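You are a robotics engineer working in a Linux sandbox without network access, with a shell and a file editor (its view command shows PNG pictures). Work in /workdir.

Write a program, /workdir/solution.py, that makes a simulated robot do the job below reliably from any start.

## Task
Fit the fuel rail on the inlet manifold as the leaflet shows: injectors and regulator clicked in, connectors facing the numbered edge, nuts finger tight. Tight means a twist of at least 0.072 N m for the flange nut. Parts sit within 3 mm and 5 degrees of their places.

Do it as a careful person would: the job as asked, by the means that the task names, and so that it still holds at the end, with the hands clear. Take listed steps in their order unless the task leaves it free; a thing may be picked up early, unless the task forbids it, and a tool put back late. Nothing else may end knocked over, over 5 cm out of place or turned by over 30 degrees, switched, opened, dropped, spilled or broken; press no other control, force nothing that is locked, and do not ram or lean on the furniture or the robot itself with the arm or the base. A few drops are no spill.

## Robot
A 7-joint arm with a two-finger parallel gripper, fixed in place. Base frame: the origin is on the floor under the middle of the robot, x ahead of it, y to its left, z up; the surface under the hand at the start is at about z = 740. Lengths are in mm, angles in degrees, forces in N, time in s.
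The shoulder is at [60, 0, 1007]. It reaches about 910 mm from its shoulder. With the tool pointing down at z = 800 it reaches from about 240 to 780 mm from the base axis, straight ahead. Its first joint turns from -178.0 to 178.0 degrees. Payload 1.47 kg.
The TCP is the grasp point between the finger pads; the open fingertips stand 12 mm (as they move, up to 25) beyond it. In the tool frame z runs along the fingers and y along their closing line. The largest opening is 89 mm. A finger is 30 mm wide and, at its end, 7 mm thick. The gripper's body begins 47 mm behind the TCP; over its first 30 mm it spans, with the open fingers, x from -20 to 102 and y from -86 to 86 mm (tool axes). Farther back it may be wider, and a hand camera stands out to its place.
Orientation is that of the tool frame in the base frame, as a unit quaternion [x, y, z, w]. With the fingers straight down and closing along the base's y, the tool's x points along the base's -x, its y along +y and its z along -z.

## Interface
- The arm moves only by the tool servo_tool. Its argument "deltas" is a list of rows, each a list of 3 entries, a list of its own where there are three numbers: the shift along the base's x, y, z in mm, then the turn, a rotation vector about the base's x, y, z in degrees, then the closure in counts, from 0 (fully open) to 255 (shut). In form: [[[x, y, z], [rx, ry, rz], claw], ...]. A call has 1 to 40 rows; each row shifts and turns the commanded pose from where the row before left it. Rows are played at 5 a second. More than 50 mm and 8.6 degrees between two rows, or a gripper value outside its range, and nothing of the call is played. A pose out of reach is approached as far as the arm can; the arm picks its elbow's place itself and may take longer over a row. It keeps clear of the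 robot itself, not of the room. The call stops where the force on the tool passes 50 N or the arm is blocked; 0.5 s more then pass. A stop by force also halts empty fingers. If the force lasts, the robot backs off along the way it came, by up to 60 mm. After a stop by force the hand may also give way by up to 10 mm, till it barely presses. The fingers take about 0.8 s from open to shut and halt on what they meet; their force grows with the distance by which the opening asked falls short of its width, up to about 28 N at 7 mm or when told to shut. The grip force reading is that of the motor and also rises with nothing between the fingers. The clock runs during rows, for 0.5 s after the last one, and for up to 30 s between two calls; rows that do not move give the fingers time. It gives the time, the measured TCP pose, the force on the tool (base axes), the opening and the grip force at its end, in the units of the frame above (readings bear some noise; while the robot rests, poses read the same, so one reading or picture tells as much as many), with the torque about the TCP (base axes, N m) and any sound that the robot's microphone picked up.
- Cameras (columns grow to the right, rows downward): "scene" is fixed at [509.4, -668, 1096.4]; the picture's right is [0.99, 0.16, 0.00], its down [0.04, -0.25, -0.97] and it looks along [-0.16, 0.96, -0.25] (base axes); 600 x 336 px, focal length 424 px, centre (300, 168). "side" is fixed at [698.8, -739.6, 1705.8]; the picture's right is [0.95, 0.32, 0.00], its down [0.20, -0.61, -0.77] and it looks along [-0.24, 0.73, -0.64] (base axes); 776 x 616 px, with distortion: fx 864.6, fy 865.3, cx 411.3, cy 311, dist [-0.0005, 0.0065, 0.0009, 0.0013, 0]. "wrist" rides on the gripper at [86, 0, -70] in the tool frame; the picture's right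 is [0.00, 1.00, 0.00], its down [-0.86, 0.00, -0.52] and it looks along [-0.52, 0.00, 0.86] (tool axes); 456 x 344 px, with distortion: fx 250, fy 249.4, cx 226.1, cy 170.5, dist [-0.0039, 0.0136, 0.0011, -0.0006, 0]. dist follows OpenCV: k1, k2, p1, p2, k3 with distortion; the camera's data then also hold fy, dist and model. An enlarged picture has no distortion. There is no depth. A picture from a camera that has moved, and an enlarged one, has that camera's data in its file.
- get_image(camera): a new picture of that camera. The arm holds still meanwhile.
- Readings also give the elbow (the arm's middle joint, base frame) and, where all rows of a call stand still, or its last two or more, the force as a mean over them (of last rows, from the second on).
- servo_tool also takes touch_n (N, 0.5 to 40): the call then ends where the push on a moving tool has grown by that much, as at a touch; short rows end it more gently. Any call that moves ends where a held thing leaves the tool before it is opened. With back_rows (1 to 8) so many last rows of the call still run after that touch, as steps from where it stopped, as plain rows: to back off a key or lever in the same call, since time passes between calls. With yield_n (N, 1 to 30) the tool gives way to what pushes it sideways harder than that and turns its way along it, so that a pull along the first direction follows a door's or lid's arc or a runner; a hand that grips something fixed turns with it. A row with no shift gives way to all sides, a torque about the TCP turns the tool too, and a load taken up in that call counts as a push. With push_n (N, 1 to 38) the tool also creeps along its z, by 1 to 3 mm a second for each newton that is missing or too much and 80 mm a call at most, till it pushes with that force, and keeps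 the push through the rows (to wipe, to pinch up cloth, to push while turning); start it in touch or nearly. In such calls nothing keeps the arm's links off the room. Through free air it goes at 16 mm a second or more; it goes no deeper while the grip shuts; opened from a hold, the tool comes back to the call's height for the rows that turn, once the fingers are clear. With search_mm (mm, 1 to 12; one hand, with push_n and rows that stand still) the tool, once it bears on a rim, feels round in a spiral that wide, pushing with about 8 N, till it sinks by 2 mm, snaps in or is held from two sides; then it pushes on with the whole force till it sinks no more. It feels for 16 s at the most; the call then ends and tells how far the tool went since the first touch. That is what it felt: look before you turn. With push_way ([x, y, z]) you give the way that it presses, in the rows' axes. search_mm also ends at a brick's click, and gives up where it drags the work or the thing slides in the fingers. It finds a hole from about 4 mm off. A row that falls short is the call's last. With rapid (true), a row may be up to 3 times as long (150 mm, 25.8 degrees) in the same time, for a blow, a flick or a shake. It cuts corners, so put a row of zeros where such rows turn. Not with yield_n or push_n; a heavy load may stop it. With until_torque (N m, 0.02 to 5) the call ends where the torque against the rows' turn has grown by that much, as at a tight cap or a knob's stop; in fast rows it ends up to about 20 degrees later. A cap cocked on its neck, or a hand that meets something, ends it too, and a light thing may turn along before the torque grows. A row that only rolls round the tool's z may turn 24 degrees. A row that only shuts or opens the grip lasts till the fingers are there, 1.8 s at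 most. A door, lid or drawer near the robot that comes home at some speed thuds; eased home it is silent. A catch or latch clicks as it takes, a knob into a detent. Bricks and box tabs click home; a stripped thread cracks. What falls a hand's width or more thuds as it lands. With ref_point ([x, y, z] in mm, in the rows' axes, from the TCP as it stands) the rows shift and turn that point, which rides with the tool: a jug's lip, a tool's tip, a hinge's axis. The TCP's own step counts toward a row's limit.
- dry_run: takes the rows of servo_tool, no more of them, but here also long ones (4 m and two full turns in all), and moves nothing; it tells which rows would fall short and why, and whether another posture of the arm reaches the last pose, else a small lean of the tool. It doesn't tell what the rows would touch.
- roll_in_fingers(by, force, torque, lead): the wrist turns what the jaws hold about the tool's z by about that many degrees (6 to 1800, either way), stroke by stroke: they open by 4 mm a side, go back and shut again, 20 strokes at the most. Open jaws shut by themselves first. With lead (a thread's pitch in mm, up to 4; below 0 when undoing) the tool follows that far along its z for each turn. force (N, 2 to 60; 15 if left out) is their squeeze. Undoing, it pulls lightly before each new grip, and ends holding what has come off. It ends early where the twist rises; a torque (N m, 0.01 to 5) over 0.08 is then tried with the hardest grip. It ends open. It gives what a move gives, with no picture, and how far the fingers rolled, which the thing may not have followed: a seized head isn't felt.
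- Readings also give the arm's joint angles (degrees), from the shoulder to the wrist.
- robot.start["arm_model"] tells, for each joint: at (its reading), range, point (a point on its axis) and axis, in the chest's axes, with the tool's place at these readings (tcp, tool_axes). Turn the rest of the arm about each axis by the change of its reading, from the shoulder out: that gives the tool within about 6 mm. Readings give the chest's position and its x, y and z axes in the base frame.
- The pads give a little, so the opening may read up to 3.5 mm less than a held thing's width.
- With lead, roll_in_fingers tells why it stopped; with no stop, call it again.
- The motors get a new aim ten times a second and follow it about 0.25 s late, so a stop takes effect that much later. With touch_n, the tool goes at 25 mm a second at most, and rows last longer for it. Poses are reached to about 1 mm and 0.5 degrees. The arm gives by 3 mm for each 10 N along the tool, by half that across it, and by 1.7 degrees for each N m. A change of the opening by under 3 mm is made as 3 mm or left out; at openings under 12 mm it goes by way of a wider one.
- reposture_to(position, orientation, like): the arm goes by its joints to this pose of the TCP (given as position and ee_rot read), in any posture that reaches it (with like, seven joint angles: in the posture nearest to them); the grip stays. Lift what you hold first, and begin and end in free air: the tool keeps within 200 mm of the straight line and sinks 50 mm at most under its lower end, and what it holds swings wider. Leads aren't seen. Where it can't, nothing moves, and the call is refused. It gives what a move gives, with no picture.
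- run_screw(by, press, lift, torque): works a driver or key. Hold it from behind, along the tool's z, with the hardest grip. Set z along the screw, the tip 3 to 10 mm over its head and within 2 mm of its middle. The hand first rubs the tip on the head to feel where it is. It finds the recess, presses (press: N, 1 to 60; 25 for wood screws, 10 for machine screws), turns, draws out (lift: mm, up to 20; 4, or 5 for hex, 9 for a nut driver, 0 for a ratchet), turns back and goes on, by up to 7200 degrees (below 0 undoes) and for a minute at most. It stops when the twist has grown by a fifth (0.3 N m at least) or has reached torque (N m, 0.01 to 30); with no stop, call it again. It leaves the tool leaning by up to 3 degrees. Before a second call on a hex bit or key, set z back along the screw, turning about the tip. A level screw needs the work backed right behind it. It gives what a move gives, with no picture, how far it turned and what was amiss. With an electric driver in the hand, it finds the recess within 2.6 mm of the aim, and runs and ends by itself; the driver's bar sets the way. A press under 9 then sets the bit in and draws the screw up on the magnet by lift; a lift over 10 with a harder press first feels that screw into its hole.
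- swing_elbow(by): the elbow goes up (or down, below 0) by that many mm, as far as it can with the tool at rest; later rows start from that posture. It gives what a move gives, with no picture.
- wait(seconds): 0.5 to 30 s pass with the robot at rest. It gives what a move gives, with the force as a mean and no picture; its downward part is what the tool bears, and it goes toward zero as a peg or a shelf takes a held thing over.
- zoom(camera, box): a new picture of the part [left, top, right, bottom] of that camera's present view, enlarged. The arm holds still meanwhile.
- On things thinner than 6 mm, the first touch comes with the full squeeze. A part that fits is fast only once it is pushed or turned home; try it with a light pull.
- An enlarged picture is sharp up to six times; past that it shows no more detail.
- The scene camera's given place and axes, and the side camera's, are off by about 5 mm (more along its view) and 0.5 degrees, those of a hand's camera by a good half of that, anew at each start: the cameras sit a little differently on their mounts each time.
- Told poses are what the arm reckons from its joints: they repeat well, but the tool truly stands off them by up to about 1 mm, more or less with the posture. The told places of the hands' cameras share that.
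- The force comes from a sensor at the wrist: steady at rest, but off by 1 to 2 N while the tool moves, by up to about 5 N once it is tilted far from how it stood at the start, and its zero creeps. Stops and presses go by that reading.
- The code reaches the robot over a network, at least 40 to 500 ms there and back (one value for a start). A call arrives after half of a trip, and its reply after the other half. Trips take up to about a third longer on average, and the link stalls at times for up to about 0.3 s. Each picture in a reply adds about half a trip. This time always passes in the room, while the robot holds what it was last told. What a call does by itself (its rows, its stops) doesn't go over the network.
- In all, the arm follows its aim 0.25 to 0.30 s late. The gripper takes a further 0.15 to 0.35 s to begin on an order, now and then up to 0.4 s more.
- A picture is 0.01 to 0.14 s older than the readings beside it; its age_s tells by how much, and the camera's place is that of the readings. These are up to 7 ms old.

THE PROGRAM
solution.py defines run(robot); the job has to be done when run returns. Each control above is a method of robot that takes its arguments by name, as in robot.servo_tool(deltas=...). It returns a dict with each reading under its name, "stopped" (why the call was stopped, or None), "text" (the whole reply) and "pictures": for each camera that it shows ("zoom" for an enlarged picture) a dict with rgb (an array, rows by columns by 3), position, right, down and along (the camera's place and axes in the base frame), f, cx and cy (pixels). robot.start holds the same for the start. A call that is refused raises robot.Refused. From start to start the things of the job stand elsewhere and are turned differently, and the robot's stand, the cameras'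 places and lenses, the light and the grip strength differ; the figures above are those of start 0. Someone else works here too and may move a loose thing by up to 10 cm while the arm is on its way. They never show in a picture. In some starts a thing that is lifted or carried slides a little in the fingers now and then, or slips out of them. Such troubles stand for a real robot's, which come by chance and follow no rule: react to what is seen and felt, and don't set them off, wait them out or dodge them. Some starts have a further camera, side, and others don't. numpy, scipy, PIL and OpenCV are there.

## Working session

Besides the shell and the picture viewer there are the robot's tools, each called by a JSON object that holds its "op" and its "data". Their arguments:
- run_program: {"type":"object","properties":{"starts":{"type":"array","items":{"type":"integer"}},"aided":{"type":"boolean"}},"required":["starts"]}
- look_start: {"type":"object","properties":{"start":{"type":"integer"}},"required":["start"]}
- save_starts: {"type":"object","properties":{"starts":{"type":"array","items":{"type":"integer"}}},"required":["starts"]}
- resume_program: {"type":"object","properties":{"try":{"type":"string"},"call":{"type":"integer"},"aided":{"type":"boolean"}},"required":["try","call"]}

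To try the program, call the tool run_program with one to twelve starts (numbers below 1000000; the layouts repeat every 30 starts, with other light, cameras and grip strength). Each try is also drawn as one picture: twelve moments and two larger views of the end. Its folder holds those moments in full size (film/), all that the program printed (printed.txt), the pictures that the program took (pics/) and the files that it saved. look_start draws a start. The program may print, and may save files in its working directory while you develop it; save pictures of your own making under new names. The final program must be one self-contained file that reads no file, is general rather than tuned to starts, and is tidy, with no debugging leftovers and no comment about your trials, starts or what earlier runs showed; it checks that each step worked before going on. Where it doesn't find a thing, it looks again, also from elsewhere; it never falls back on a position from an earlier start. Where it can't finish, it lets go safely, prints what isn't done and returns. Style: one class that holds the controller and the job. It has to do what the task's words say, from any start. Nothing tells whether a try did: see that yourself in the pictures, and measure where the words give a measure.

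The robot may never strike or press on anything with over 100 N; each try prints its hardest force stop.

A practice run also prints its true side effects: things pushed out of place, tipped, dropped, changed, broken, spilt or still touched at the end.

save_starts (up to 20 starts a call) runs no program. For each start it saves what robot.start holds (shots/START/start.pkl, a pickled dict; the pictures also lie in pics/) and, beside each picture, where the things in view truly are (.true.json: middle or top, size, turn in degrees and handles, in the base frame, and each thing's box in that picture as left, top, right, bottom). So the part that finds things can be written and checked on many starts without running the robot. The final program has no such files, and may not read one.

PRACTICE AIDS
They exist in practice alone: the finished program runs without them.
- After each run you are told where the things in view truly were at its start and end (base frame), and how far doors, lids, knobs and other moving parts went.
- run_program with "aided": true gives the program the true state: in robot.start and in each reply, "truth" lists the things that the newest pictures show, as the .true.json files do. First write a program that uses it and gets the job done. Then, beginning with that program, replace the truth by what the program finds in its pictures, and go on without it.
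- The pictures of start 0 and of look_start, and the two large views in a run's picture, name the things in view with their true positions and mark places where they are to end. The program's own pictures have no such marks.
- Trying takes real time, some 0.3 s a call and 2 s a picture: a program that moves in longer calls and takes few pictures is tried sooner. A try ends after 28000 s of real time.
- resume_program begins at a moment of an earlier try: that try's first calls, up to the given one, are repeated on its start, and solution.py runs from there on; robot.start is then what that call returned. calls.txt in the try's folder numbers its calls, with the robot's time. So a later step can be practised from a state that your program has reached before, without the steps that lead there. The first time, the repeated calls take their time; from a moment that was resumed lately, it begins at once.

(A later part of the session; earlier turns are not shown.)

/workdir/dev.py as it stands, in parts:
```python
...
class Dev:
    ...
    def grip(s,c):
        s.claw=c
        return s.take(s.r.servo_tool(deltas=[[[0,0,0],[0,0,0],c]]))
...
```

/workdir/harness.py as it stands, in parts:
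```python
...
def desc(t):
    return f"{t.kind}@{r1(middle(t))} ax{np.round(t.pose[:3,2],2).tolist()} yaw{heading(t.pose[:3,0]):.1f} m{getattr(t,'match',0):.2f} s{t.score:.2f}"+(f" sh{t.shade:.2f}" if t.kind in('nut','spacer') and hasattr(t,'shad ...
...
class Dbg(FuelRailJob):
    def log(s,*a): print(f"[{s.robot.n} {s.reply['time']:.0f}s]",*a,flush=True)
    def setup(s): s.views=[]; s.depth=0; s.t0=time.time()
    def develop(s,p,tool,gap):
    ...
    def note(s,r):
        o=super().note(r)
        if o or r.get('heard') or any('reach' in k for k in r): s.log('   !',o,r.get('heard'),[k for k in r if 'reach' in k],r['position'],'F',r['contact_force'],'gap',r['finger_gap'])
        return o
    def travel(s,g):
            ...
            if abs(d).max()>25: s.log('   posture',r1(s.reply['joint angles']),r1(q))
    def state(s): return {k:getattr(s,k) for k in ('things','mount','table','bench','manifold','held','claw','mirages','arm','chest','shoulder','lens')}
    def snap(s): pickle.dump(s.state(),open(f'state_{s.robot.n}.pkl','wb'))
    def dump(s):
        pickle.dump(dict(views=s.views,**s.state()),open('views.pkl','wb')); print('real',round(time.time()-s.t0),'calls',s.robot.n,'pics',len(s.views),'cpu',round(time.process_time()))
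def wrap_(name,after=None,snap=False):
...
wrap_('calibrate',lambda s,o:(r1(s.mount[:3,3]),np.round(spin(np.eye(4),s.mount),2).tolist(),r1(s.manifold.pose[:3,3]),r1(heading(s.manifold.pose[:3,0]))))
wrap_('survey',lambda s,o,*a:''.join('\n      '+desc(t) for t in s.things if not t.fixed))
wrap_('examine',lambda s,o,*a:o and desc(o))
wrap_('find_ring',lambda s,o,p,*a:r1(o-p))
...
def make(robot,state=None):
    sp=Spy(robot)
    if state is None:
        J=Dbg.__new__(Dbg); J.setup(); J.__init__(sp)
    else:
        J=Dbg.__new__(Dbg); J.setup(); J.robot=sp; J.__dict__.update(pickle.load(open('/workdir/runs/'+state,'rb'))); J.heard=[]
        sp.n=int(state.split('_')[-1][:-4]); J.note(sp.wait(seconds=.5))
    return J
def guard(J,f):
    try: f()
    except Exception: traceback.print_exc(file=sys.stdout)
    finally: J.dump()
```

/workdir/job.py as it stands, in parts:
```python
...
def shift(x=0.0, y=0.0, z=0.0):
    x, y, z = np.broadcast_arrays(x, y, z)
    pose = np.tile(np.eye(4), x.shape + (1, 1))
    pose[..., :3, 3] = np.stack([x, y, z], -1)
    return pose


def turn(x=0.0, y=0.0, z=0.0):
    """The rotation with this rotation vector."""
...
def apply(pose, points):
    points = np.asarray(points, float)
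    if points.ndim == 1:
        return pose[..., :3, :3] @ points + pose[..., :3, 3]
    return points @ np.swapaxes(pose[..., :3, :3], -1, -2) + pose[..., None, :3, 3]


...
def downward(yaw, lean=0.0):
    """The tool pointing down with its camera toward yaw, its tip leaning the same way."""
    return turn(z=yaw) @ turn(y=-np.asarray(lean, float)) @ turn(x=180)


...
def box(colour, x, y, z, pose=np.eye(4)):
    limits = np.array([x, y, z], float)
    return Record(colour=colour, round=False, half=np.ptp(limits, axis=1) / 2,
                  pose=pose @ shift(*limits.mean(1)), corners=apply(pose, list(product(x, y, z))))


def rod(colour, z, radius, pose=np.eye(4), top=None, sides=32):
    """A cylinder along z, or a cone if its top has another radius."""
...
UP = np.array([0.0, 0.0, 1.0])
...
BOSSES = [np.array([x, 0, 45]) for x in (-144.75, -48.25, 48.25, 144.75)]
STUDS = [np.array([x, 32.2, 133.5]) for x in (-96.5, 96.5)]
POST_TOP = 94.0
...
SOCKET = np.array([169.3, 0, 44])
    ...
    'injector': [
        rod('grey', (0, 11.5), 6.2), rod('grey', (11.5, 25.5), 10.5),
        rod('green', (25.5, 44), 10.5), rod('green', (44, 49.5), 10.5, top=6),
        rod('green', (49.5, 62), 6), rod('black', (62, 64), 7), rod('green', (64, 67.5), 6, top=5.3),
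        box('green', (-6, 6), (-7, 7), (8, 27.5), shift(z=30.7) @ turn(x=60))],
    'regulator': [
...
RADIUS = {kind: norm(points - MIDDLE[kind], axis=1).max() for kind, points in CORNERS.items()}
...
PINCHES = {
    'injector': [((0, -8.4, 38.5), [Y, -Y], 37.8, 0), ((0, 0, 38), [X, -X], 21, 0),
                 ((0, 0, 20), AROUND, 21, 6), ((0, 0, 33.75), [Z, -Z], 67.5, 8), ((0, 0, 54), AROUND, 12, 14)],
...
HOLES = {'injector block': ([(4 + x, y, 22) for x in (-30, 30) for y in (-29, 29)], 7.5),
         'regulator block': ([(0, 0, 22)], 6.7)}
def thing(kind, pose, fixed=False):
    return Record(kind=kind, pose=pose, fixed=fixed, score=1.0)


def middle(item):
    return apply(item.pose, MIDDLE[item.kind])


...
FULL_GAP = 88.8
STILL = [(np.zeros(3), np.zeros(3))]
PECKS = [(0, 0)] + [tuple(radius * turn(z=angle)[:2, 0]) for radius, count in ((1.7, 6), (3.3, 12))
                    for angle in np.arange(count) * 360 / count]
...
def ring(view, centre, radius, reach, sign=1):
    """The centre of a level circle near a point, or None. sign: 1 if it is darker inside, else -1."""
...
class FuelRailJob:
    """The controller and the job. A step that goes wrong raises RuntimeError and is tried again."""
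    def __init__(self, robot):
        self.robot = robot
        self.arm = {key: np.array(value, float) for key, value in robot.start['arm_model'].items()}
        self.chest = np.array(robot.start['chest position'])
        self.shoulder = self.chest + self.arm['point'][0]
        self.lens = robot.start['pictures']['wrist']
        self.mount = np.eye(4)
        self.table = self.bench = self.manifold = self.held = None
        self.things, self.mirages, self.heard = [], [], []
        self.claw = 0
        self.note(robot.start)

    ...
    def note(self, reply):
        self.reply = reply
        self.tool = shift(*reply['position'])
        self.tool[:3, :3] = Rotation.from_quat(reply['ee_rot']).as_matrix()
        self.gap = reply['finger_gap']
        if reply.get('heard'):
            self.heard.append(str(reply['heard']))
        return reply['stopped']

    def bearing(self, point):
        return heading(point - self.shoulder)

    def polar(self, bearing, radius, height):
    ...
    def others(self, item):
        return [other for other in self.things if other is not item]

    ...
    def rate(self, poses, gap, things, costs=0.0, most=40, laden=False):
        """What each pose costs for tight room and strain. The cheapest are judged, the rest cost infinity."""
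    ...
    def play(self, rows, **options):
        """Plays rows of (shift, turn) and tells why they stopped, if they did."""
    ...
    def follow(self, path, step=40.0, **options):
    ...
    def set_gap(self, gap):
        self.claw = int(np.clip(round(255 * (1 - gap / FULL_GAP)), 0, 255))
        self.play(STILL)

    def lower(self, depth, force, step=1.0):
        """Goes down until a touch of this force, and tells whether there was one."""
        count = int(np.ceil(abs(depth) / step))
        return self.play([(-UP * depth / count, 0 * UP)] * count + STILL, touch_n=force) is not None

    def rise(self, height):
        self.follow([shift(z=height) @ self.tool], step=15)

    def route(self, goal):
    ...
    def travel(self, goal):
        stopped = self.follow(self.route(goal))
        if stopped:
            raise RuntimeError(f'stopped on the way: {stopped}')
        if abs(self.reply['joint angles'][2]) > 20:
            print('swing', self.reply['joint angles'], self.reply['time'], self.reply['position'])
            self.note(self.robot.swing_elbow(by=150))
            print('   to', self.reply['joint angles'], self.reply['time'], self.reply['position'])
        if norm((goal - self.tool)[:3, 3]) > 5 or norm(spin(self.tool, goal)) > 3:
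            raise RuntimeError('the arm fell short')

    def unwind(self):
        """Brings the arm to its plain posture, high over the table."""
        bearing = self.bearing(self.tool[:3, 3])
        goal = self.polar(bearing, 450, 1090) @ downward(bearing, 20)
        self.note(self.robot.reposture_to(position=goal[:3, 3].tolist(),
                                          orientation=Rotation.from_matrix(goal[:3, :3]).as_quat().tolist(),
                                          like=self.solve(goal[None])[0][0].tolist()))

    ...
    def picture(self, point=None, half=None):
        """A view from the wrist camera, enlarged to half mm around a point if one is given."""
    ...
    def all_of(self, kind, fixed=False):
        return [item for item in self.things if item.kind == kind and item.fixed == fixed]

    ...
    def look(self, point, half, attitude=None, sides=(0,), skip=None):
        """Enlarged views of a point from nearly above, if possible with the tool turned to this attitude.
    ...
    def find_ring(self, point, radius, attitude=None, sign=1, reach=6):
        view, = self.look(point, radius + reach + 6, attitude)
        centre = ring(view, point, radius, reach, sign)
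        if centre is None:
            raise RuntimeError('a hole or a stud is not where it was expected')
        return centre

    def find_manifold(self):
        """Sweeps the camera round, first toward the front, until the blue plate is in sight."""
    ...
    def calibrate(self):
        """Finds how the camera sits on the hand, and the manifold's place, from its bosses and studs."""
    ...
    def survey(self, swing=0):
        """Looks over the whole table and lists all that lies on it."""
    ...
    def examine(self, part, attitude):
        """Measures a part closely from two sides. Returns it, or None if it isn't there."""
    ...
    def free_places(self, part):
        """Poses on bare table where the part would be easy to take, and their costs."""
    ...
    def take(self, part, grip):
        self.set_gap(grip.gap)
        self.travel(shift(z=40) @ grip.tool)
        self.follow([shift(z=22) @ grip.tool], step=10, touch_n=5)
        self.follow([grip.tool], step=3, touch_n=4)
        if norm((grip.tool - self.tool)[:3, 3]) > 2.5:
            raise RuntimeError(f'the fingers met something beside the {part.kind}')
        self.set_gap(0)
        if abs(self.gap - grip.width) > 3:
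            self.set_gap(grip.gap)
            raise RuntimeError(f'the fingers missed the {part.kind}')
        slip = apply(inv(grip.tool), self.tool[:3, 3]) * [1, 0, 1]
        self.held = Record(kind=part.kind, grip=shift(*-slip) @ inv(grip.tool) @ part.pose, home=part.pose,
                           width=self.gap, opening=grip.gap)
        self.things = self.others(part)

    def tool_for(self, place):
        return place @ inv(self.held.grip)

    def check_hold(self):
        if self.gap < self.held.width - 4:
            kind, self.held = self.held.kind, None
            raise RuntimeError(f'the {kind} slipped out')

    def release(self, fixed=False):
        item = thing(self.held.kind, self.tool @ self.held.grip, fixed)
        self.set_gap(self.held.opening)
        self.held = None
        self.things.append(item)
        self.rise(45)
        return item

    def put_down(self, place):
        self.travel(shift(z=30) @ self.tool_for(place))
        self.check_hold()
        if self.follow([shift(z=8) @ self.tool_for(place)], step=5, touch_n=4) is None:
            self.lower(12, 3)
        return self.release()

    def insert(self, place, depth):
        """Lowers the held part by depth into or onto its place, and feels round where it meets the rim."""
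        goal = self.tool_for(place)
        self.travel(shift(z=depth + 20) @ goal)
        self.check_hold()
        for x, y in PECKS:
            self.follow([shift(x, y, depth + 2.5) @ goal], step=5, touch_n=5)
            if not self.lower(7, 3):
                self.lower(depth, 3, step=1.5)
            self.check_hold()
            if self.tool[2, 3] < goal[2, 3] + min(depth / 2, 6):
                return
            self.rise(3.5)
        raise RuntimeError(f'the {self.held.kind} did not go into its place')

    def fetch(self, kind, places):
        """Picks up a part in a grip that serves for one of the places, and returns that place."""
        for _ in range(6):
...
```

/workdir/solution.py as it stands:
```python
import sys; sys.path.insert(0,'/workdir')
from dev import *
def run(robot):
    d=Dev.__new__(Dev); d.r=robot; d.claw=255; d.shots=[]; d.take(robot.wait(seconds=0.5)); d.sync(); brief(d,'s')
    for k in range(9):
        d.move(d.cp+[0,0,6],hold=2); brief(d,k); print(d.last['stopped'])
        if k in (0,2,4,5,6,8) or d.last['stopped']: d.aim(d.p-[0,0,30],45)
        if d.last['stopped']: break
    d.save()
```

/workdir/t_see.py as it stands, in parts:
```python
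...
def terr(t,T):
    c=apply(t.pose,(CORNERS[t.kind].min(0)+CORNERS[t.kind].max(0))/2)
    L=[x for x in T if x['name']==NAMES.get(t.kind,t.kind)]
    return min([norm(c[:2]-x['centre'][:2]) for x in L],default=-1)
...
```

View /workdir/start0/pics/000_side.png

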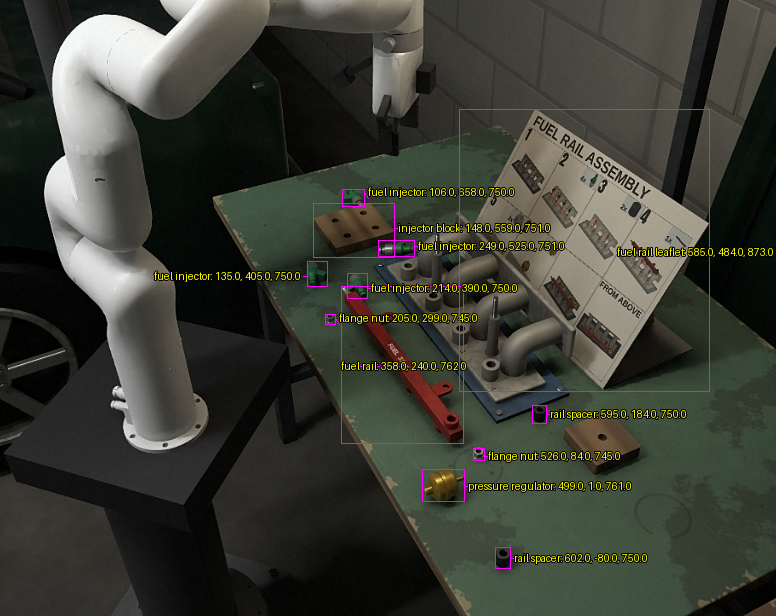

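```bash
cd /workdir; cp job.py job_v1.py; python3 - <<'EOF'
import re
s=open('job.py').read()
def rep(a,b):
    global s
    assert s.count(a)==1,(s.count(a),a)
    s=s.replace(a,b)
rep("""        rod('grey', (0, 11.5), 6.2), rod('grey', (11.5, 25.5), 10.5),
        rod('green', (25.5, 44), 10.5), rod('green', (44, 49.5), 10.5, top=6),
        rod('green', (49.5, 62), 6), rod('black', (62, 64), 7), rod('green', (64, 67.5), 6, top=5.3),
        box('green', (-6, 6), (-7, 7), (8, 27.5), shift(z=30.7) @ turn(x=60))],""",
"""        rod('grey', (0, 11.5), 6.2), rod('grey', (11.5, 26.1), 10.5),
        rod('green', (26.1, 44), 10.5), rod('green', (44, 49.5), 10.5, top=6),
        rod('green', (49.5, 61.2), 6), rod('black', (61.2, 63.4), 7), rod('green', (63.4, 67), 6, top=5.3),
        box('green', (-6, 6), (-6.4, 6.4), (8, 26.5), shift(z=30.7) @ turn(x=60))],""")
rep("((0, 0, 38), [X, -X], 21, 0),","((0, 0, 31), [X, -X], 21, 0),")
rep("""        self.table = self.bench = self.manifold = self.held = None
""","""        self.table = self.bench = self.manifold = self.held = self.parked = None
""")
rep("""            self.heard.append(str(reply['heard']))
        return reply['stopped']
""","""            self.heard.append(str(reply['heard']))
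        if self.held and (abs(self.gap - self.held.width) > 2.5 or 'left the tool' in str(reply['stopped'])):
            kind, self.held.width = self.held.kind, self.gap
            raise RuntimeError(f'the {kind} slipped')
        return reply['stopped']
""")
rep("""        self.follow([shift(z=height) @ self.tool], step=15)
""","""        stopped = self.follow([shift(z=height) @ self.tool], step=15)
        if stopped:
            raise RuntimeError(f'stopped while rising: {stopped}')
""")
rep("""            print('swing', self.reply['joint angles'], self.reply['time'], self.reply['position'])
""","")
rep("""            print('   to', self.reply['joint angles'], self.reply['time'], self.reply['position'])
""","")
i=s.index("    def tool_for(self, place):")
s=s[:i]+'''    def tool_for(self, place):
        return place @ inv(self.held.grip)

    def in_hand(self):
        return self.picture(apply(self.tool, (0, 0, 22)), 40)

    def release(self, fixed=False):
        item, opening = thing(self.held.kind, self.tool @ self.held.grip, fixed), self.held.opening
        self.held = None
        self.things.append(item)
        self.set_gap(opening)
        self.rise(45)
        return item

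    def put_down(self, place):
        self.travel(shift(z=45) @ self.tool_for(place))
        self.follow([shift(z=-15) @ self.tool_for(place)], step=2.5, touch_n=3)
        return self.release()

    def insert(self, place, depth):
        """Lowers the held part by depth into or onto its place, and feels round where it meets the rim."""
        goal = self.tool_for(place)
        self.travel(shift(z=depth + 30) @ goal)
        self.in_hand()
        for x, y in PECKS:
            self.follow([shift(x, y, depth + 2.5) @ goal], step=5, touch_n=5)
            if not self.lower(7, 3):
                self.lower(depth, 3, step=1.5)
            if self.tool[2, 3] < goal[2, 3] + min(depth / 2, 6):
                return
            self.rise(3.5)
        raise RuntimeError(f'the {self.held.kind} did not go into its place')

    def fetch(self, kind, places):
        """Picks up a part in a grip that serves for one of the places, and returns that place."""
        for _ in range(6):
            plans = [self.plan(part, places) for part in self.all_of(kind)]
            plan = min(filter(None, plans), key=lambda p: p.cost, default=None)
            if plan is None:
                raise RuntimeError(f'no {kind} can be taken')
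            self.set_gap(FULL_GAP)
            part = self.examine(plan.part, plan.grip.tool)
            if part is None:
                self.mirages.append((kind, middle(plan.part)))
                raise RuntimeError(f'the {kind} is not where it was seen')
            plan = self.plan(part, places)
            if plan is None:
                continue
            self.take(part, plan.grip)
            self.rise(40)
            if not plan.aside:
                return plan.place
            self.put_down(plan.place)
        raise RuntimeError(f'the {kind} does not come to lie where it can be taken')

    def stand_up(self, kind, depth):
        """Stands a lying part in a hole of its block, so that it can be taken from above."""
        if not self.all_of(kind + ' block'):
            raise RuntimeError(f'the {kind} block is not in sight')
        block, = self.all_of(kind + ' block')
        holes, radius = HOLES[block.kind]
        view, = self.look(middle(block) + 11 * UP, RADIUS[block.kind] * 0.8, skip=block)
        holes = [ring(view, hole, radius, 12) for hole in apply(block.pose, holes)]
        holes = [hole for hole in holes if hole is not None]
        if not holes:
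            raise RuntimeError(f'the {block.kind} is not where it was seen')
        places = np.concatenate([shift(*hole - depth * UP) @ turn(z=np.arange(0, 360, 15)) for hole in holes])
        if kind == 'injector':
            places = places[np.isfinite(self.rate(places @ shift(z=47) @ downward(90), 35, self.things, most=100))]
        self.insert(self.fetch(kind, places), depth)
        self.parked = self.release(fixed=True)

    def retake(self, places):
        """Takes the standing part from above, in a grip that serves for one of the places."""
        part = self.parked
        plan = self.plan(part, places)
        self.set_gap(FULL_GAP)
        if plan and self.examine(part, plan.grip.tool) is None:
            self.things, self.parked = self.others(part), None
            raise RuntimeError(f'the {part.kind} does not stand where it was put')
        plan = self.plan(part, places)
        if plan is None:
            raise RuntimeError(f'the standing {part.kind} cannot be taken')
        self.take(part, plan.grip)
        self.parked = None
        self.rise(35)
        return plan.place

    def click(self):
        self.heard.clear()
        z = self.tool[:3, 3].copy()
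        self.play(STILL * 20, push_n=21, yield_n=4)
        print('click', self.heard, self.tool[:3, 3] - z, self.reply['contact_force'], self.reply['moment'], self.reply['stopped'])
        self.play(STILL * 3)
        print('rest', self.heard, self.tool[:3, 3] - z, self.reply['contact_force'])
        self.lower(-9, 6)
        print('pull', self.heard, self.tool[:3, 3] - z, self.reply['contact_force'], self.reply['stopped'])

    # ------------------------------------------------------------ the job

    def on_manifold(self, point, yaws=0.0):
        return self.manifold.pose @ shift(*point) @ turn(z=yaws)

    def plug_in(self, kind, seats, depth, radius):
        if self.parked is None:
            self.stand_up(kind, depth)
        seat = self.retake(seats)
        seat[:2, 3] = self.find_ring(seat[:3, 3] + depth * UP, radius, self.tool_for(seat))[:2]
        self.insert(seat, depth)
        self.click()
        self.release(fixed=True)

    def fit_injector(self, boss):
        self.plug_in('injector', self.on_manifold(boss - 12.3 * UP)[None], 12.3, 7.5)

    def fit_spacer(self, stud):
        seat = self.fetch('spacer', self.on_manifold([*stud[:2], POST_TOP], np.arange(0, 360, 30)))
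        seat[:2, 3] = self.find_ring(apply(self.manifold.pose, stud), 3, self.tool_for(seat), -1, 3)[:2]
        self.insert(seat, stud[2] - POST_TOP)
        self.release(fixed=True)

    def fit_rail(self):
        seat = self.fetch('rail', self.on_manifold([0, 0, POST_TOP + 20 - 26])[None])
        self.insert(seat, 19.5)
        self.click()
        self.release(fixed=True)

    def fit_nut(self, stud):
        seat = self.fetch('nut', self.on_manifold(stud, np.arange(0, 360, 30)))
        seat[:2, 3] = self.find_ring(apply(self.manifold.pose, stud), 3, self.tool_for(seat), -1, 3)[:2]
        self.travel(shift(z=25) @ self.tool_for(seat))
        self.in_hand()
        self.follow([shift(z=3) @ self.tool_for(seat)], step=5, touch_n=3)
        self.lower(9, 3, step=0.7)
        print('nut at', (self.tool @ self.held.grip - seat)[:3, 3], self.reply['contact_force'])
        self.held = None
        for _ in range(5):
            self.note(self.robot.roll_in_fingers(by=1800, force=15, torque=0.11, lead=1.25))
            print({k: v for k, v in self.reply.items() if k not in ('truth', 'pictures', 'text', 'elbow', 'chest axes', 'chest position')})
            if self.reply['stopped']:
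                break
        self.rise(40)

    def fit_regulator(self):
        rail, = self.all_of('rail', fixed=True)
        self.plug_in('regulator', rail.pose @ shift(*SOCKET - 10.5 * UP) @ turn(z=np.arange(0, 360, 15)), 10.5, 7.2)

    def recover(self):
        """Puts down what the hand holds and looks over the table again."""
        self.play(STILL * 3)
        if self.held and self.gap > 3:
            self.rise(30)
            item = thing(self.held.kind, self.held.home)
            if item.kind in ('injector', 'regulator') and item.pose[2, 2] > 0.9:
                item.pose = turn(*50 * (item.pose @ inv(self.held.grip))[:3, 1]) @ item.pose
            places, costs = self.free_places(item)
            self.put_down(places[self.rate(self.tool_for(places), self.held.opening, self.things, costs).argmin()])
        else:
            self.held = None
            self.set_gap(self.gap + 10)
            self.rise(40)
        self.set_gap(FULL_GAP)
        self.survey()

    def attempt(self, step, *arguments):
        for tries in range(4):
            try:
                if tries:
                    self.recover()
                return step(*arguments)
            except RuntimeError as trouble:
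                print(f'Trying again: {trouble}.')
        raise RuntimeError('gave up')

    def run(self):
        self.unwind()
        self.find_manifold()
        self.calibrate()
        self.survey()
        for boss in BOSSES:
            self.attempt(self.fit_injector, boss)
        for stud in STUDS:
            self.attempt(self.fit_spacer, stud)
        self.attempt(self.fit_rail)
        for stud in STUDS:
            self.attempt(self.fit_nut, stud)
        self.attempt(self.fit_regulator)


def run(robot):
    FuelRailJob(robot).run()
'''
rep("""        self.things = self.others(part)

    def tool_for""","""        self.things = self.others(part)
        self.in_hand()

    def tool_for""")
open('job.py','w').write(s)
h=open('harness.py').read()
h=h.replace("'held','claw'","'held','parked','claw'")
h=h.replace("""        o=super().note(r)
        if o or r.get('heard') or any('reach' in k for k in r): s.log('   !',o,r.get('heard'),[k for k in r if 'reach' in k],r['position'],'F',r['contact_force'],'gap',r['finger_gap'])
        return o""","""        s.reply=r; o=r['stopped']
        if (o and 'touch' not in o) or r.get('heard') or any('reach' in k for k in r): s.log('   !',(o or '')[:60],r.get('heard'),[k[:30] for k in r if 'reach' in k],r['position'],'F',r['contact_force'],'gap',r['finger_gap'])
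        s.calls.append((s.robot.n,{k:v for k,v in r.items() if k not in ('pictures','truth')}))
        return super().note(r)""")
h=h.replace("s.views=[];","s.views=[]; s.calls=[];").replace("dict(views=s.views,","dict(views=s.views,calls=s.calls,")
h=h.replace("lambda s,o,*a:''.join('\\n      '+desc(t) for t in s.things if not t.fixed))","lambda s,o,*a:' '.join(f'{t.kind[:3]}{terr(t,s.alltruth()):.0f}' for t in s.things if not t.fixed))")
h=h.replace("    def state(s):","    def alltruth(s): return [t for d in s.views[-7:] if d['truth'] for t in (d['truth']['things'] if isinstance(d['truth'],dict) else d['truth'])]\n    def state(s):")
open('harness.py','w').write(h)
open('solution.py','w').write("""import sys; sys.path.insert(0,'/workdir')
from harness import *
def run(robot):
    J=make(robot); guard(J,J.run)
""")
EOF
python3 -c "import harness"; grep -n "touch" runs/011*/printed.txt | head -3; grep -n "survey" harness.py
```

```text
48:wrap_('survey',lambda s,o,*a:' '.join(f'{t.kind[:3]}{terr(t,s.alltruth()):.0f}' for t in s.things if not t.fixed))
```

```bash
cd /workdir; grep -n "!" runs/011*/printed.txt | head -4 | cut -c1-250; tail -5 runs/011*/calls.txt | cut -c1-200
```

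```text
4:[17 43s]    ! None None ['out of reach, approached as far as the arm can'] [399.5, -469.7, 1059.0] F [0.5, 0.9, -0.9] gap 88.8
7:[24 57s]    ! None None ['out of reach, approached as far as the arm can'] [491.8, 387.3, 1060.0] F [0.2, 0.2, -0.7] gap 88.8
25:[33 86s]    ! None None ['out of reach, approached as far as the arm can'] [467.6, 341.5, 833.2] F [0.0, 0.4, -0.4] gap 88.8
28:[37 95s]    ! None None ['out of reach, approached as far as the arm can'] [369.9, 428.9, 815.5] F [0.0, 0.4, -0.6] gap 88.8
64 165.0 s servo_tool
65 166.8 s servo_tool
66 174.1 s servo_tool
67 174.5 s zoom
68 176.5 s servo_tool
```

{"op": "run_program", "data": {"starts": [7,3,9,12], "aided": true}}

```text
start 7: the program ran to its end; ended at 915 s after 443 calls; force stops 0; side effects: none; picture: runs/013_start7/film.png
truly, at the start (base frame, mm): fuel rail middle [457.0, -62.0, 762.0], turned -100.0 degrees; rail spacer middle [672.0, -292.0, 750.0], turned 34.0 degrees; rail spacer middle [668.0, -240.0, 750.0], turned -82.0 degrees; fuel injector middle [622.0, 238.0, 750.0], turned 57.0 degrees; fuel injector middle [363.0, 204.0, 750.0], turned 89.0 degrees; fuel injector middle [386.0, 352.0, 750.0], turned -111.0 degrees; fuel injector middle [635.0, 185.0, 750.0], turned 16.0 degrees; pressure regulator middle [476.0, -325.0, 761.0], turned 28.0 degrees; flange nut middle [435.0, -331.0, 745.0], turned -166.0 degrees; flange nut middle [551.0, -453.0, 745.0], turned -37.0 degrees; fuel rail leaflet middle [827.0, 34.0, 873.0], turned -94.0 degrees; injector block middle [500.0, 290.0, 751.0], turned -90.0 degrees
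truly, at the end (base frame, mm): fuel rail middle [457.0, -62.0, 762.0], turned -100.0 degrees; rail spacer middle [672.0, -292.0, 750.0], turned 34.0 degrees; rail spacer middle [668.0, -240.0, 750.0], turned -82.0 degrees; fuel injector middle [401.0, -464.0, 754.0], turned 138.0 degrees; fuel injector middle [513.0, 93.0, 806.0], turned -83.0 degrees; fuel injector middle [522.0, 318.0, 783.0], turned -68.0 degrees; fuel injector middle [635.0, 185.0, 750.0], turned 16.0 degrees; pressure regulator middle [476.0, -325.0, 761.0], turned 28.0 degrees; flange nut middle [435.0, -331.0, 745.0], turned -166.0 degrees; flange nut middle [551.0, -453.0, 745.0], turned -37.0 degrees; regulator block middle [600.0, -380.0, 751.0], turned -90.0 degrees
 gap 21.1
[390 795s]    ! stopped in row 5: the force on the tool changed by as much a None [] [518.8, 0.1, 832.7] F [-0.1, -0.2, 0.5] gap 21.1
[393 800s]    ! stopped in row 4: the force on the tool changed by as much a None [] [517.7, -1.6, 832.8] F [0.1, -0.4, 0.5] gap 21.1
[396 804s]    ! stopped in row 5: the force on the tool changed by as much a None [] [518.6, -3.3, 832.6] F [0.0, -0.3, 0.5] gap 21.1
[399 809s]    ! stopped in row 5: the force on the tool changed by as much a None [] [520.3, -4.1, 831.7] F [1.5, 1.0, 0.5] gap 21.1
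[402 814s]    ! stopped in row 6: the force on the tool changed by as much a None [] [521.5, -4.0, 831.2] F [1.2, 1.7, 0.5] gap 21.1
[405 818s]    ! stopped in row 5: the force on the tool changed by as much a None [] [522.5, -4.0, 831.2] F [0.0, 0.0, 0.3] gap 21.1
[408 823s]    ! stopped in row 5: the force on the tool changed by as much a None [] [523.3, -3.0, 830.4] F [-0.2, -0.1, 0.1] gap 21.1
Trying again: the injector did not go into its place.
[413 836s]    !  None ['out of reach, approached as fa'] [408.2, -463.8, 819.8] F [1.1, 0.0, 1.7] gap 21.1
[414 841s]    ! stopped in row 21: the force on the tool changed by as much  None [] [407.7, -463.7, 775.3] F [1.3, 0.0, 2.6] gap 21.1
[416 844s] put_down [0.3, -1.0, 0.8]
[423 862s]    !  None ['out of reach, approached as fa'] [631.4, 99.4, 1061.0] F [0.0, 0.3, -1.1] gap 88.8
[426 867s]    !  None ['out of reach, approached as fa'] [491.9, 387.5, 1059.9] F [0.0, 0.2, -0.8] gap 88.8
[426 867s]    posture [4.9, -2.1, 36.6, 115.7, 2.1, 35.1, -1.5] [41.9, -1.7, -0.0, 115.7, -0.0, 35.1, -0.1]
[429 872s]    !  None ['out of reach, approached as fa'] [375.6, 228.9, 1059.7] F [0.1, -0.1, -0.6] gap 88.8
[434 880s] survey inj2 reg0 rai2 reg4 inj5 inj1 spa0 spa1 nut317 nut4 nut564
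[434 880s] >> fit_injector [-48.2, 0.0, 45.0]
[436 897s]    !  None ['out of reach, approached as fa'] [463.1, 341.1, 832.2] F [0.1, 0.0, -0.2] gap 88.8
[440 911s]    !  None ['out of reach, approached as fa'] [407.0, -393.3, 828.6] F [1.1, 0.0, 1.8] gap 88.8
[443 914s] examine None
Trying again: the injector is not where it was seen.
Traceback (most recent call last):
  File "/workdir/harness.py", line 64, in guard
    try: f()
         ~^^
  File "/workdir/job.py", line 1213, in run
    self.attempt(self.fit_injector, boss)
    ~~~~~~~~~~~~^^^^^^^^^^^^^^^^^^^^^^^^^
  File "/workdir/job.py", line 1205, in attempt
    raise RuntimeError('gave up')
RuntimeError: gave up
real 784 calls 443 pics 76 cpu 79

start 3: the program ran to its end; ended at 668 s after 314 calls; force stops 0; side effects: none; picture: runs/013_start3/film.png
truly, at the start (base frame, mm): fuel rail middle [398.0, 122.0, 762.0], turned 100.0 degrees; rail spacer middle [531.0, -239.0, 750.0], turned -145.0 degrees; rail spacer middle [765.0, -118.0, 750.0], turned -178.0 degrees; fuel injector middle [604.0, 446.0, 750.0], turned 104.0 degrees; fuel injector middle [358.0, 483.0, 750.0], turned 67.0 degrees; fuel injector middle [398.0, 588.0, 750.0], turned 169.0 degrees; fuel injector middle [629.0, 493.0, 750.0], turned 118.0 degrees; pressure regulator middle [371.0, -151.0, 761.0], turned -47.0 degrees; flange nut middle [307.0, 41.0, 745.0], turned 21.0 degrees; flange nut middle [377.0, -215.0, 745.0], turned 62.0 degrees
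truly, at the end (base frame, mm): fuel rail middle [398.0, 123.0, 762.0], turned 101.0 degrees; rail spacer middle [531.0, -239.0, 750.0], turned -145.0 degrees; rail spacer middle [765.0, -118.0, 750.0], turned -178.0 degrees; fuel injector middle [426.0, -130.0, 750.0], turned -124.0 degrees; fuel injector middle [467.0, 482.0, 783.0], turned 165.0 degrees; fuel injector middle [398.0, 588.0, 750.0], turned 169.0 degrees; fuel injector middle [517.0, 475.0, 783.0], turned -45.0 degrees; pressure regulator middle [371.0, -151.0, 761.0], turned -47.0 degrees; flange nut middle [307.0, 41.0, 745.0], turned 21.0 degrees; flange nut middle [377.0, -215.0, 745.0], turned 62.0 degrees; regulator block middle [600.0, -180.0, 751.0], turned -90.0 degrees
3, 0.1] gap 21.3
[271 597s]    ! stopped in row 7: the force on the tool changed by as much a None [] [521.4, 293.2, 830.8] F [-0.2, 1.3, 0.3] gap 21.3
[274 602s]    ! stopped in row 8: the force on the tool changed by as much a None [] [521.9, 293.5, 830.3] F [-0.6, 1.0, 0.3] gap 21.3
[277 606s]    ! stopped in row 5: the force on the tool changed by as much a None [] [525.4, 295.2, 833.0] F [0.0, 0.7, 0.2] gap 21.3
[280 610s]    ! stopped in row 4: the force on the tool changed by as much a None [] [525.3, 295.7, 833.2] F [-0.1, 0.7, 0.1] gap 21.3
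[283 615s]    ! stopped in row 5: the force on the tool changed by as much a None [] [523.3, 296.9, 832.5] F [-0.4, 0.2, 0.1] gap 21.3
[286 619s]    ! stopped in row 4: the force on the tool changed by as much a None [] [521.4, 297.4, 832.4] F [-0.2, 0.3, 0.2] gap 21.3
[289 623s]    ! stopped in row 7: the force on the tool changed by as much a None [] [521.0, 295.8, 830.8] F [0.2, 0.4, 0.2] gap 21.3
[292 628s]    ! stopped in row 5: the force on the tool changed by as much a None [] [518.9, 296.0, 832.3] F [0.0, 0.4, -0.3] gap 21.3
[295 632s]    ! stopped in row 6: the force on the tool changed by as much a None [] [519.3, 294.2, 831.2] F [0.6, 0.5, 0.3] gap 21.3
[298 637s]    ! stopped in row 6: the force on the tool changed by as much a None [] [520.0, 293.2, 831.2] F [0.7, 1.3, 0.1] gap 21.3
[301 642s]    ! stopped in row 7: the force on the tool changed by as much a None [] [520.6, 292.9, 831.2] F [0.9, 2.7, 0.4] gap 21.3
[304 647s]    ! stopped in row 7: the force on the tool changed by as much a None [] [521.7, 293.2, 830.6] F [-0.3, 1.6, 0.1] gap 21.3
[307 651s]    ! stopped in row 7: the force on the tool changed by as much a None [] [523.4, 292.4, 831.9] F [-1.2, 2.1, 0.4] gap 21.3
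[310 656s]    ! stopped in row 5: the force on the tool changed by as much a None [] [525.0, 292.6, 833.1] F [0.0, 0.7, 0.2] gap 21.3
Trying again: the injector did not go into its place.
[314 667s]    ! stopped in row 31: the held thing left the tool; the command None [] [478.8, -222.7, 839.7] F [0.1, 0.5, 0.4] gap 0.0
Trying again: the injector slipped.
Traceback (most recent call last):
  File "/workdir/harness.py", line 64, in guard
    try: f()
         ~^^
  File "/workdir/job.py", line 1213, in run
    self.attempt(self.fit_injector, boss)
    ~~~~~~~~~~~~^^^^^^^^^^^^^^^^^^^^^^^^^
  File "/workdir/job.py", line 1205, in attempt
    raise RuntimeError('gave up')
RuntimeError: gave up
real 592 calls 314 pics 58 cpu 64

start 9: the program ran to its end; ended at 888 s after 391 calls; force stops 0; side effects: none; picture: runs/013_start9/film.png
truly, at the start (base frame, mm): fuel rail middle [366.0, 308.0, 762.0], turned 127.0 degrees; rail spacer middle [311.0, 225.0, 750.0], turned -178.0 degrees; rail spacer middle [632.0, 330.0, 750.0], turned -152.0 degrees; fuel injector middle [153.0, 510.0, 750.0], turned 73.0 degrees; fuel injector middle [212.0, 724.0, 750.0], turned 93.0 degrees; fuel injector middle [442.0, 608.0, 750.0], turned 48.0 degrees; fuel injector middle [85.0, 526.0, 750.0], turned -161.0 degrees; pressure regulator middle [526.0, 86.0, 761.0], turned 172.0 degrees; flange nut middle [627.0, 135.0, 745.0], turned 90.0 degrees; flange nut middle [653.0, 80.0, 745.0], turned -163.0 degrees; injector block middle [143.0, 608.0, 751.0], turned -47.0 degrees
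truly, at the end (base frame, mm): fuel rail middle [366.0, 308.0, 762.0], turned 127.0 degrees; rail spacer middle [311.0, 225.0, 750.0], turned -178.0 degrees; rail spacer middle [632.0, 330.0, 750.0], turned -152.0 degrees; fuel injector middle [186.0, 406.0, 750.0], turned 34.0 degrees; fuel injector middle [212.0, 724.0, 750.0], turned 93.0 degrees; fuel injector middle [442.0, 608.0, 750.0], turned 48.0 degrees; fuel injector middle [145.0, 564.0, 783.0], turned 13.0 degrees; pressure regulator middle [526.0, 86.0, 761.0], turned 172.0 degrees; flange nut middle [627.0, 135.0, 745.0], turned 90.0 degrees; flange nut middle [653.0, 80.0, 745.0], turned -163.0 degrees; injector block middle [142.0, 610.0, 751.0], turned -47.0 degrees
d as fa'] [639.7, 28.6, 866.4] F [0.4, 0.1, 0.8] gap 88.8
[345 797s] examine injector@[597.9, -40.6, 752.0] ax[-0.32, 0.95, -0.03] yaw153.7 m0.00 s1.00
[348 805s]    !  None ['out of reach, approached as fa'] [586.0, -33.4, 810.0] F [0.8, 0.5, 0.1] gap 52.1
[348 805s]    posture [35.0, 25.8, -28.3, 121.8, -51.4, 38.5, 124.4] [9.6, 23.3, -0.7, 120.5, -62.9, 46.9, 130.5]
[352 812s] take injector gap 37.2 w 37.8 cost 8.9 z [0.24, -0.63, -0.74] err [0.1, 0.5, 0.1]
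[357 827s]    ! stopped in row 6: the force on the tool changed by as much a None [] [163.8, 568.3, 804.7] F [1.1, -1.5, 2.3] gap 37.2
[360 833s]    ! stopped in row 8: the force on the tool changed by as much a None [] [166.5, 568.9, 803.2] F [1.2, -0.6, 1.9] gap 37.2
[363 838s]    ! stopped in row 8: the force on the tool changed by as much a None [] [165.8, 570.1, 803.0] F [1.7, -1.1, 1.6] gap 37.2
[366 843s]    ! stopped in row 6: the force on the tool changed by as much a None [] [163.4, 569.9, 804.8] F [0.9, -1.1, 1.6] gap 37.2
[369 848s]    ! stopped in row 7: the force on the tool changed by as much a None [] [162.4, 568.7, 804.8] F [1.0, -1.5, 2.1] gap 37.2
[372 853s]    ! stopped in row 7: the force on the tool changed by as much a None [] [163.3, 566.6, 804.9] F [1.1, -1.5, 1.8] gap 37.2
[375 858s]    ! stopped in row 7: the force on the tool changed by as much a None [] [164.6, 567.2, 805.0] F [1.2, -1.5, 1.9] gap 37.2
[378 864s]    ! stopped in row 8: the force on the tool changed by as much a None [] [167.2, 569.2, 802.4] F [1.0, -0.4, 2.4] gap 37.2
[382 871s]    ! stopped in row 9: the force on the tool changed by as much a None [] [166.7, 570.0, 793.1] F [1.0, -1.2, 1.8] gap 37.2
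[382 871s] insert [2.8, 1.9, -0.3]
[387 884s]    !  None ['out of reach, approached as fa'] [209.0, 535.3, 902.9] F [0.4, -0.5, 0.7] gap 88.8
[390 887s]    !  None ['out of reach, approached as fa'] [109.7, 509.0, 903.1] F [0.4, -0.2, 0.9] gap 88.8
[390 887s]    posture [58.2, 12.8, 27.9, 113.8, -7.5, 54.7, -15.2] [84.5, 11.4, -0.0, 113.8, -0.1, 54.4, -20.4]
[391 887s] examine None
Trying again: the injector does not stand where it was put.
Traceback (most recent call last):
  File "/workdir/harness.py", line 64, in guard
    try: f()
         ~^^
  File "/workdir/job.py", line 1213, in run
    self.attempt(self.fit_injector, boss)
    ~~~~~~~~~~~~^^^^^^^^^^^^^^^^^^^^^^^^^
  File "/workdir/job.py", line 1205, in attempt
    raise RuntimeError('gave up')
RuntimeError: gave up
real 752 calls 391 pics 65 cpu 93

start 12: the program ran to its end; ended at 483 s after 244 calls; force stops 0; side effects: none; picture: runs/013_start12/film.png
truly, at the start (base frame, mm): fuel rail middle [352.0, -33.0, 762.0], turned -89.0 degrees; rail spacer middle [286.0, -239.0, 750.0], turned 129.0 degrees; rail spacer middle [419.0, -111.0, 750.0], turned 43.0 degrees; fuel injector middle [380.0, 8.0, 750.0], turned -6.0 degrees; fuel injector middle [259.0, 108.0, 750.0], turned 118.0 degrees; fuel injector middle [366.0, 370.0, 750.0], turned -21.0 degrees; fuel injector middle [500.0, 411.0, 750.0], turned -7.0 degrees; pressure regulator middle [442.0, -335.0, 761.0], turned -124.0 degrees; flange nut middle [313.0, -348.0, 745.0], turned 156.0 degrees; flange nut middle [577.0, -419.0, 745.0], turned -69.0 degrees; regulator block middle [526.0, -333.0, 751.0], turned -66.0 degrees
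truly, at the end (base frame, mm): fuel rail middle [352.0, -33.0, 762.0], turned -89.0 degrees; rail spacer middle [286.0, -239.0, 750.0], turned 129.0 degrees; rail spacer middle [419.0, -111.0, 750.0], turned 43.0 degrees; fuel injector middle [380.0, 8.0, 750.0], turned -6.0 degrees; fuel injector middle [259.0, 108.0, 750.0], turned 118.0 degrees; fuel injector middle [366.0, 370.0, 750.0], turned -21.0 degrees; fuel injector middle [488.0, 266.0, 791.0], turned -84.0 degrees; pressure regulator middle [442.0, -335.0, 761.0], turned -124.0 degrees; flange nut middle [313.0, -348.0, 745.0], turned 156.0 degrees; flange nut middle [577.0, -419.0, 745.0], turned -69.0 degrees; injector block middle [450.0, 291.0, 751.0], turned -90.0 degrees
ached as fa'] [292.0, -432.7, 820.5] F [-0.5, -0.8, -0.4] gap 88.3
[164 306s] examine None
Trying again: the injector is not where it was seen.
[176 328s]    !  None ['out of reach, approached as fa'] [497.2, 380.9, 1059.4] F [-0.5, -0.8, 0.2] gap 88.3
[176 328s]    posture [7.9, -2.1, 32.8, 116.0, 1.8, 34.7, -1.1] [41.1, -1.8, -0.0, 116.0, -0.3, 34.8, 0.3]
[179 331s]    !  None ['out of reach, approached as fa'] [379.1, 224.7, 1060.3] F [-0.5, -0.6, 0.3] gap 88.3
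[184 337s] survey inj1 reg1 rai2 reg4 inj1 inj5 inj3 inj6 spa2 spa1 nut3 nut3 nut779
[184 337s] >> fit_injector [-144.8, 0.0, 45.0]
[186 356s]    !  None ['out of reach, approached as fa'] [415.1, 339.0, 831.8] F [-0.5, -0.2, 0.5] gap 88.3
[191 375s]    !  None ['out of reach, approached as fa'] [292.9, -435.0, 821.7] F [-0.2, -1.0, -0.2] gap 88.3
[194 378s]    !  None ['out of reach, approached as fa'] [326.0, -516.2, 812.5] F [-0.6, -0.9, -0.9] gap 88.3
[195 378s] examine None
Trying again: the injector is not where it was seen.
[201 390s]    !  None ['out of reach, approached as fa'] [393.4, -474.3, 1060.3] F [-0.2, -0.1, 0.6] gap 88.3
[201 390s]    posture [-29.1, -2.0, -25.5, 115.9, -1.3, 34.9, 0.9] [-54.9, -1.8, 0.0, 115.9, 0.3, 34.9, -0.3]
[208 401s]    !  None ['out of reach, approached as fa'] [497.2, 380.7, 1060.1] F [-0.5, -0.9, -0.1] gap 88.3
[215 409s] survey inj0 reg1 rai3 reg4 inj1 inj5 inj3 inj6 spa2 spa1 nut3 nut3 nut787
[215 409s] >> fit_injector [-144.8, 0.0, 45.0]
[217 426s]    !  None ['out of reach, approached as fa'] [415.3, 339.0, 832.3] F [-0.2, -0.5, 0.5] gap 88.3
[222 446s]    !  None ['out of reach, approached as fa'] [291.8, -433.4, 820.7] F [-0.8, -1.1, 0.1] gap 88.3
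[225 448s] examine injector@[377.3, -443.1, 752.7] ax[-0.82, -0.55, 0.14] yaw124.6 m0.76 s0.47
[231 458s] take injector gap 20.7 w 21 cost 11.2 z [0.73, 0.44, -0.53] err [0.2, 0.0, -0.3]
[237 474s]    ! stopped in row 6: the force on the tool changed by as much a None [] [500.7, 266.3, 797.7] F [1.2, -0.8, 0.8] gap 20.7
[237 474s] insert [0.9, 0.3, 3.5]
[244 483s] examine None
Trying again: the injector does not stand where it was put.
Traceback (most recent call last):
  File "/workdir/harness.py", line 64, in guard
    try: f()
         ~^^
  File "/workdir/job.py", line 1213, in run
    self.attempt(self.fit_injector, boss)
    ~~~~~~~~~~~~^^^^^^^^^^^^^^^^^^^^^^^^^
  File "/workdir/job.py", line 1205, in attempt
    raise RuntimeError('gave up')
RuntimeError: gave up
real 471 calls 244 pics 59 cpu 73
```

```bash
cd /workdir; f(){ grep -v "out of reach\|posture\|force on the tool\|File\|\^\|self\.\|try:" runs/013_start$1/printed.txt | cut -c1-170; }; f 7 | head -50; echo; f 3 | head -36
```

```text
[3 6s] find_manifold manifold@[568.9, -53.7, 806.8] ax[0.0, 0.0, 1.0] yaw-90.0 m0.56 s0.60
[15 36s] calibrate ([-2.1, 4.1, 4.6], [0.19, 0.21, 0.2], [520.8, -49.0, 740.0], -90.0)
[31 68s] survey inj1 reg1 rai2 reg4 inj0 inj2 inj1 inj1 spa0 spa1 nut317 nut3
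[31 68s] >> fit_injector [-144.8, 0.0, 45.0]
[41 100s] examine injector@[362.6, 196.4, 752.0] ax[1.0, -0.02, -0.04] yaw37.6 m0.70 s0.54
[47 115s] take injector gap 37.2 w 37.8 cost 6.9 z [-0.67, -0.01, -0.74] err [0.4, 0.4, -0.1]
[63 148s] insert [-0.8, 1.6, 1.0]
[70 163s] examine injector@[530.4, 322.0, 786.1] ax[0.02, 0.02, 1.0] yaw-63.6 m0.00 s0.45
[76 174s] take injector gap 21.6 w 21 cost 1.7 z [-0.02, -0.02, -1.0] err [-0.1, 0.2, -0.1]
[80 181s] find_ring [0.0, -1.0, 0.0]
[98 210s] insert [-1.1, -0.6, 5.5]
[99 215s]    !  snap [] [520.8, 94.4, 821.3] F [-2.1, -0.5, 19.6] gap 21.1
click ['snap'] [ 1.1  0.1 -3.8] [-2.1, -0.5, 19.6] [-0.06, 0.04, -0.01] None
rest ['snap'] [ 1.1  0.1 -3.9] [-2.2, -0.5, 19.5]
[103 221s] >> fit_injector [-48.2, 0.0, 45.0]
[112 240s] examine injector@[387.8, 359.4, 751.4] ax[-0.93, 0.36, -0.03] yaw-175.7 m0.75 s0.58
[118 257s] take injector gap 37.7 w 37.8 cost 7.7 z [0.63, -0.23, -0.74] err [-0.3, 0.2, 0.1]
[142 299s] insert [1.0, -1.5, 2.4]
[150 315s] examine None
Trying again: the injector does not stand where it was put.
[172 352s] survey inj1 reg0 rai2 reg4 inj1 inj1 spa0 spa1 spa368 nut3 nut317
[172 352s] >> fit_injector [-48.2, 0.0, 45.0]
[179 378s] examine injector@[617.8, 232.3, 751.4] ax[0.83, -0.55, 0.02] yaw74.2 m0.71 s0.68
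[185 394s] take injector gap 67.2 w 67.5 cost 12.6 z [0.02, -0.01, -1.0] err [-0.3, 0.1, 0.4]
[190 408s] put_down [-0.8, -0.3, 0.3]
[197 424s] examine injector@[400.2, 469.0, 751.8] ax[0.46, -0.89, -0.05] yaw7.6 m0.00 s1.00
[203 438s] take injector gap 37.2 w 37.8 cost 9.1 z [-0.13, -0.07, -0.99] err [0.1, -0.2, -0.1]
[208 450s] put_down [-0.3, 0.5, 0.3]
[213 460s] examine injector@[401.5, 469.9, 752.1] ax[0.46, -0.89, -0.02] yaw5.1 m0.00 s1.00
[219 473s] take injector gap 37.2 w 37.8 cost 7.9 z [-0.35, 0.57, -0.74] err [0.4, -0.4, -0.0]
Trying again: the injector did not go into its place.
[286 591s] put_down [-0.3, 0.4, 1.3]
[305 627s] survey inj1 reg0 rai2 reg4 inj1 inj1 spa1 spa1 nut889 nut3 nut317
[305 627s] >> fit_injector [-48.2, 0.0, 45.0]
[315 656s] examine injector@[401.4, 469.2, 752.0] ax[0.45, -0.89, -0.04] yaw6.0 m0.82 s0.61
[322 670s] take injector gap 37.2 w 37.8 cost 13.4 z [-0.38, 0.56, -0.74] err [-0.3, 0.6, 0.9]
[334 697s] insert [1.0, 1.8, 0.3]
[341 710s] examine injector@[471.1, 261.5, 784.9] ax[-0.03, -0.01, 1.0] yaw13.4 m0.00 s0.41
[347 722s] take injector gap 21.1 w 21 cost 5.2 z [0.03, 0.01, -1.0] err [0.2, 0.3, -0.5]
[350 731s] find_ring [-0.1, -0.8, 0.0]
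Trying again: the injector did not go into its place.
[416 844s] put_down [0.3, -1.0, 0.8]
[434 880s] survey inj2 reg0 rai2 reg4 inj5 inj1 spa0 spa1 nut317 nut4 nut564
[434 880s] >> fit_injector [-48.2, 0.0, 45.0]
[443 914s] examine None
Trying again: the injector is not where it was seen.
Traceback (most recent call last):
RuntimeError: gave up
real 784 calls 443 pics 76 cpu 79

[3 5s] find_manifold manifold@[567.7, 150.1, 806.8] ax[0.0, 0.0, 1.0] yaw-90.2 m0.56 s0.77
[15 35s] calibrate ([-2.7, 0.6, 0.2], [-0.05, 0.24, -0.25], [521.2, 151.0, 740.0], -89.9)
[32 67s] survey inj2 reg1 rai1 reg3 inj1 inj1 inj0 inj0 spa1 spa304 spa1 spa337 nut3 nut242 nut247 nut1
[32 67s] >> fit_injector [-144.8, 0.0, 45.0]
[41 105s] examine injector@[355.5, 476.8, 751.6] ax[0.92, -0.39, -0.07] yaw20.4 m0.90 s0.77
[47 117s] take injector gap 37.2 w 37.8 cost 11.0 z [-0.64, 0.22, -0.74] err [-0.1, -0.2, 0.5]
[92 191s] insert [-2.7, 0.2, 1.6]
[99 205s] examine None
Trying again: the injector does not stand where it was put.
[120 240s] survey inj2 reg1 rai1 reg4 inj1 inj1 inj1 spa0 spa304 spa1 nut2 nut239 nut1 nut249
[120 240s] >> fit_injector [-144.8, 0.0, 45.0]
[128 266s] examine injector@[632.2, 486.2, 752.5] ax[0.87, 0.47, -0.11] yaw78.9 m0.87 s0.83
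[134 278s] take injector gap 37.2 w 37.8 cost 9.7 z [0.29, 0.01, -0.96] err [-0.0, 0.4, 0.0]
[141 304s] put_down [0.3, -0.6, 0.7]
[146 320s] examine injector@[404.2, -307.8, 752.0] ax[-0.88, -0.47, -0.03] yaw-84.2 m0.00 s1.00
[153 340s] take injector gap 37.2 w 37.8 cost 7.7 z [0.57, 0.36, -0.74] err [0.2, 0.5, 0.8]
[164 373s] insert [1.5, -0.1, -0.7]
[171 386s] examine None
Trying again: the injector does not stand where it was put.
[192 421s] survey inj1 reg1 rai1 reg3 inj1 inj1 spa1 spa303 spa1 nut241 nut253 nut245 nut239
[192 421s] >> fit_injector [-144.8, 0.0, 45.0]
[200 447s] examine injector@[605.8, 439.0, 752.5] ax[0.96, 0.25, -0.09] yaw55.4 m0.79 s0.77
[206 458s] take injector gap 37.2 w 37.8 cost 4.7 z [0.02, -0.08, -1.0] err [-0.2, 0.1, 0.1]
[213 481s] put_down [0.5, -0.1, 2.1]
[218 496s] examine injector@[434.0, -335.7, 751.1] ax[-0.72, -0.7, 0.02] yaw-22.6 m0.00 s1.00
[224 507s] take injector gap 37.2 w 37.8 cost 10.0 z [0.59, 0.61, -0.53] err [0.2, -0.8, -0.3]
[232 530s] insert [-0.1, -0.3, 0.6]
[241 545s] examine injector@[473.0, 417.7, 784.5] ax[-0.02, -0.01, 1.0] yaw9.5 m0.00 s0.50
[248 557s] take injector gap 21.6 w 21 cost 2.6 z [0.02, 0.01, -1.0] err [-0.6, 0.5, 0.2]
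[251 564s] find_ring [0.2, -1.3, 0.0]
Trying again: the injector did not go into its place.
[314 667s]    ! stopped in row 31: the held thing left the tool; the command None [] [478.8, -222.7, 839.7] F [0.1, 0.5, 0.4] gap 0.0
Trying again: the injector slipped.
Traceback (most recent call last):
RuntimeError: gave up
```

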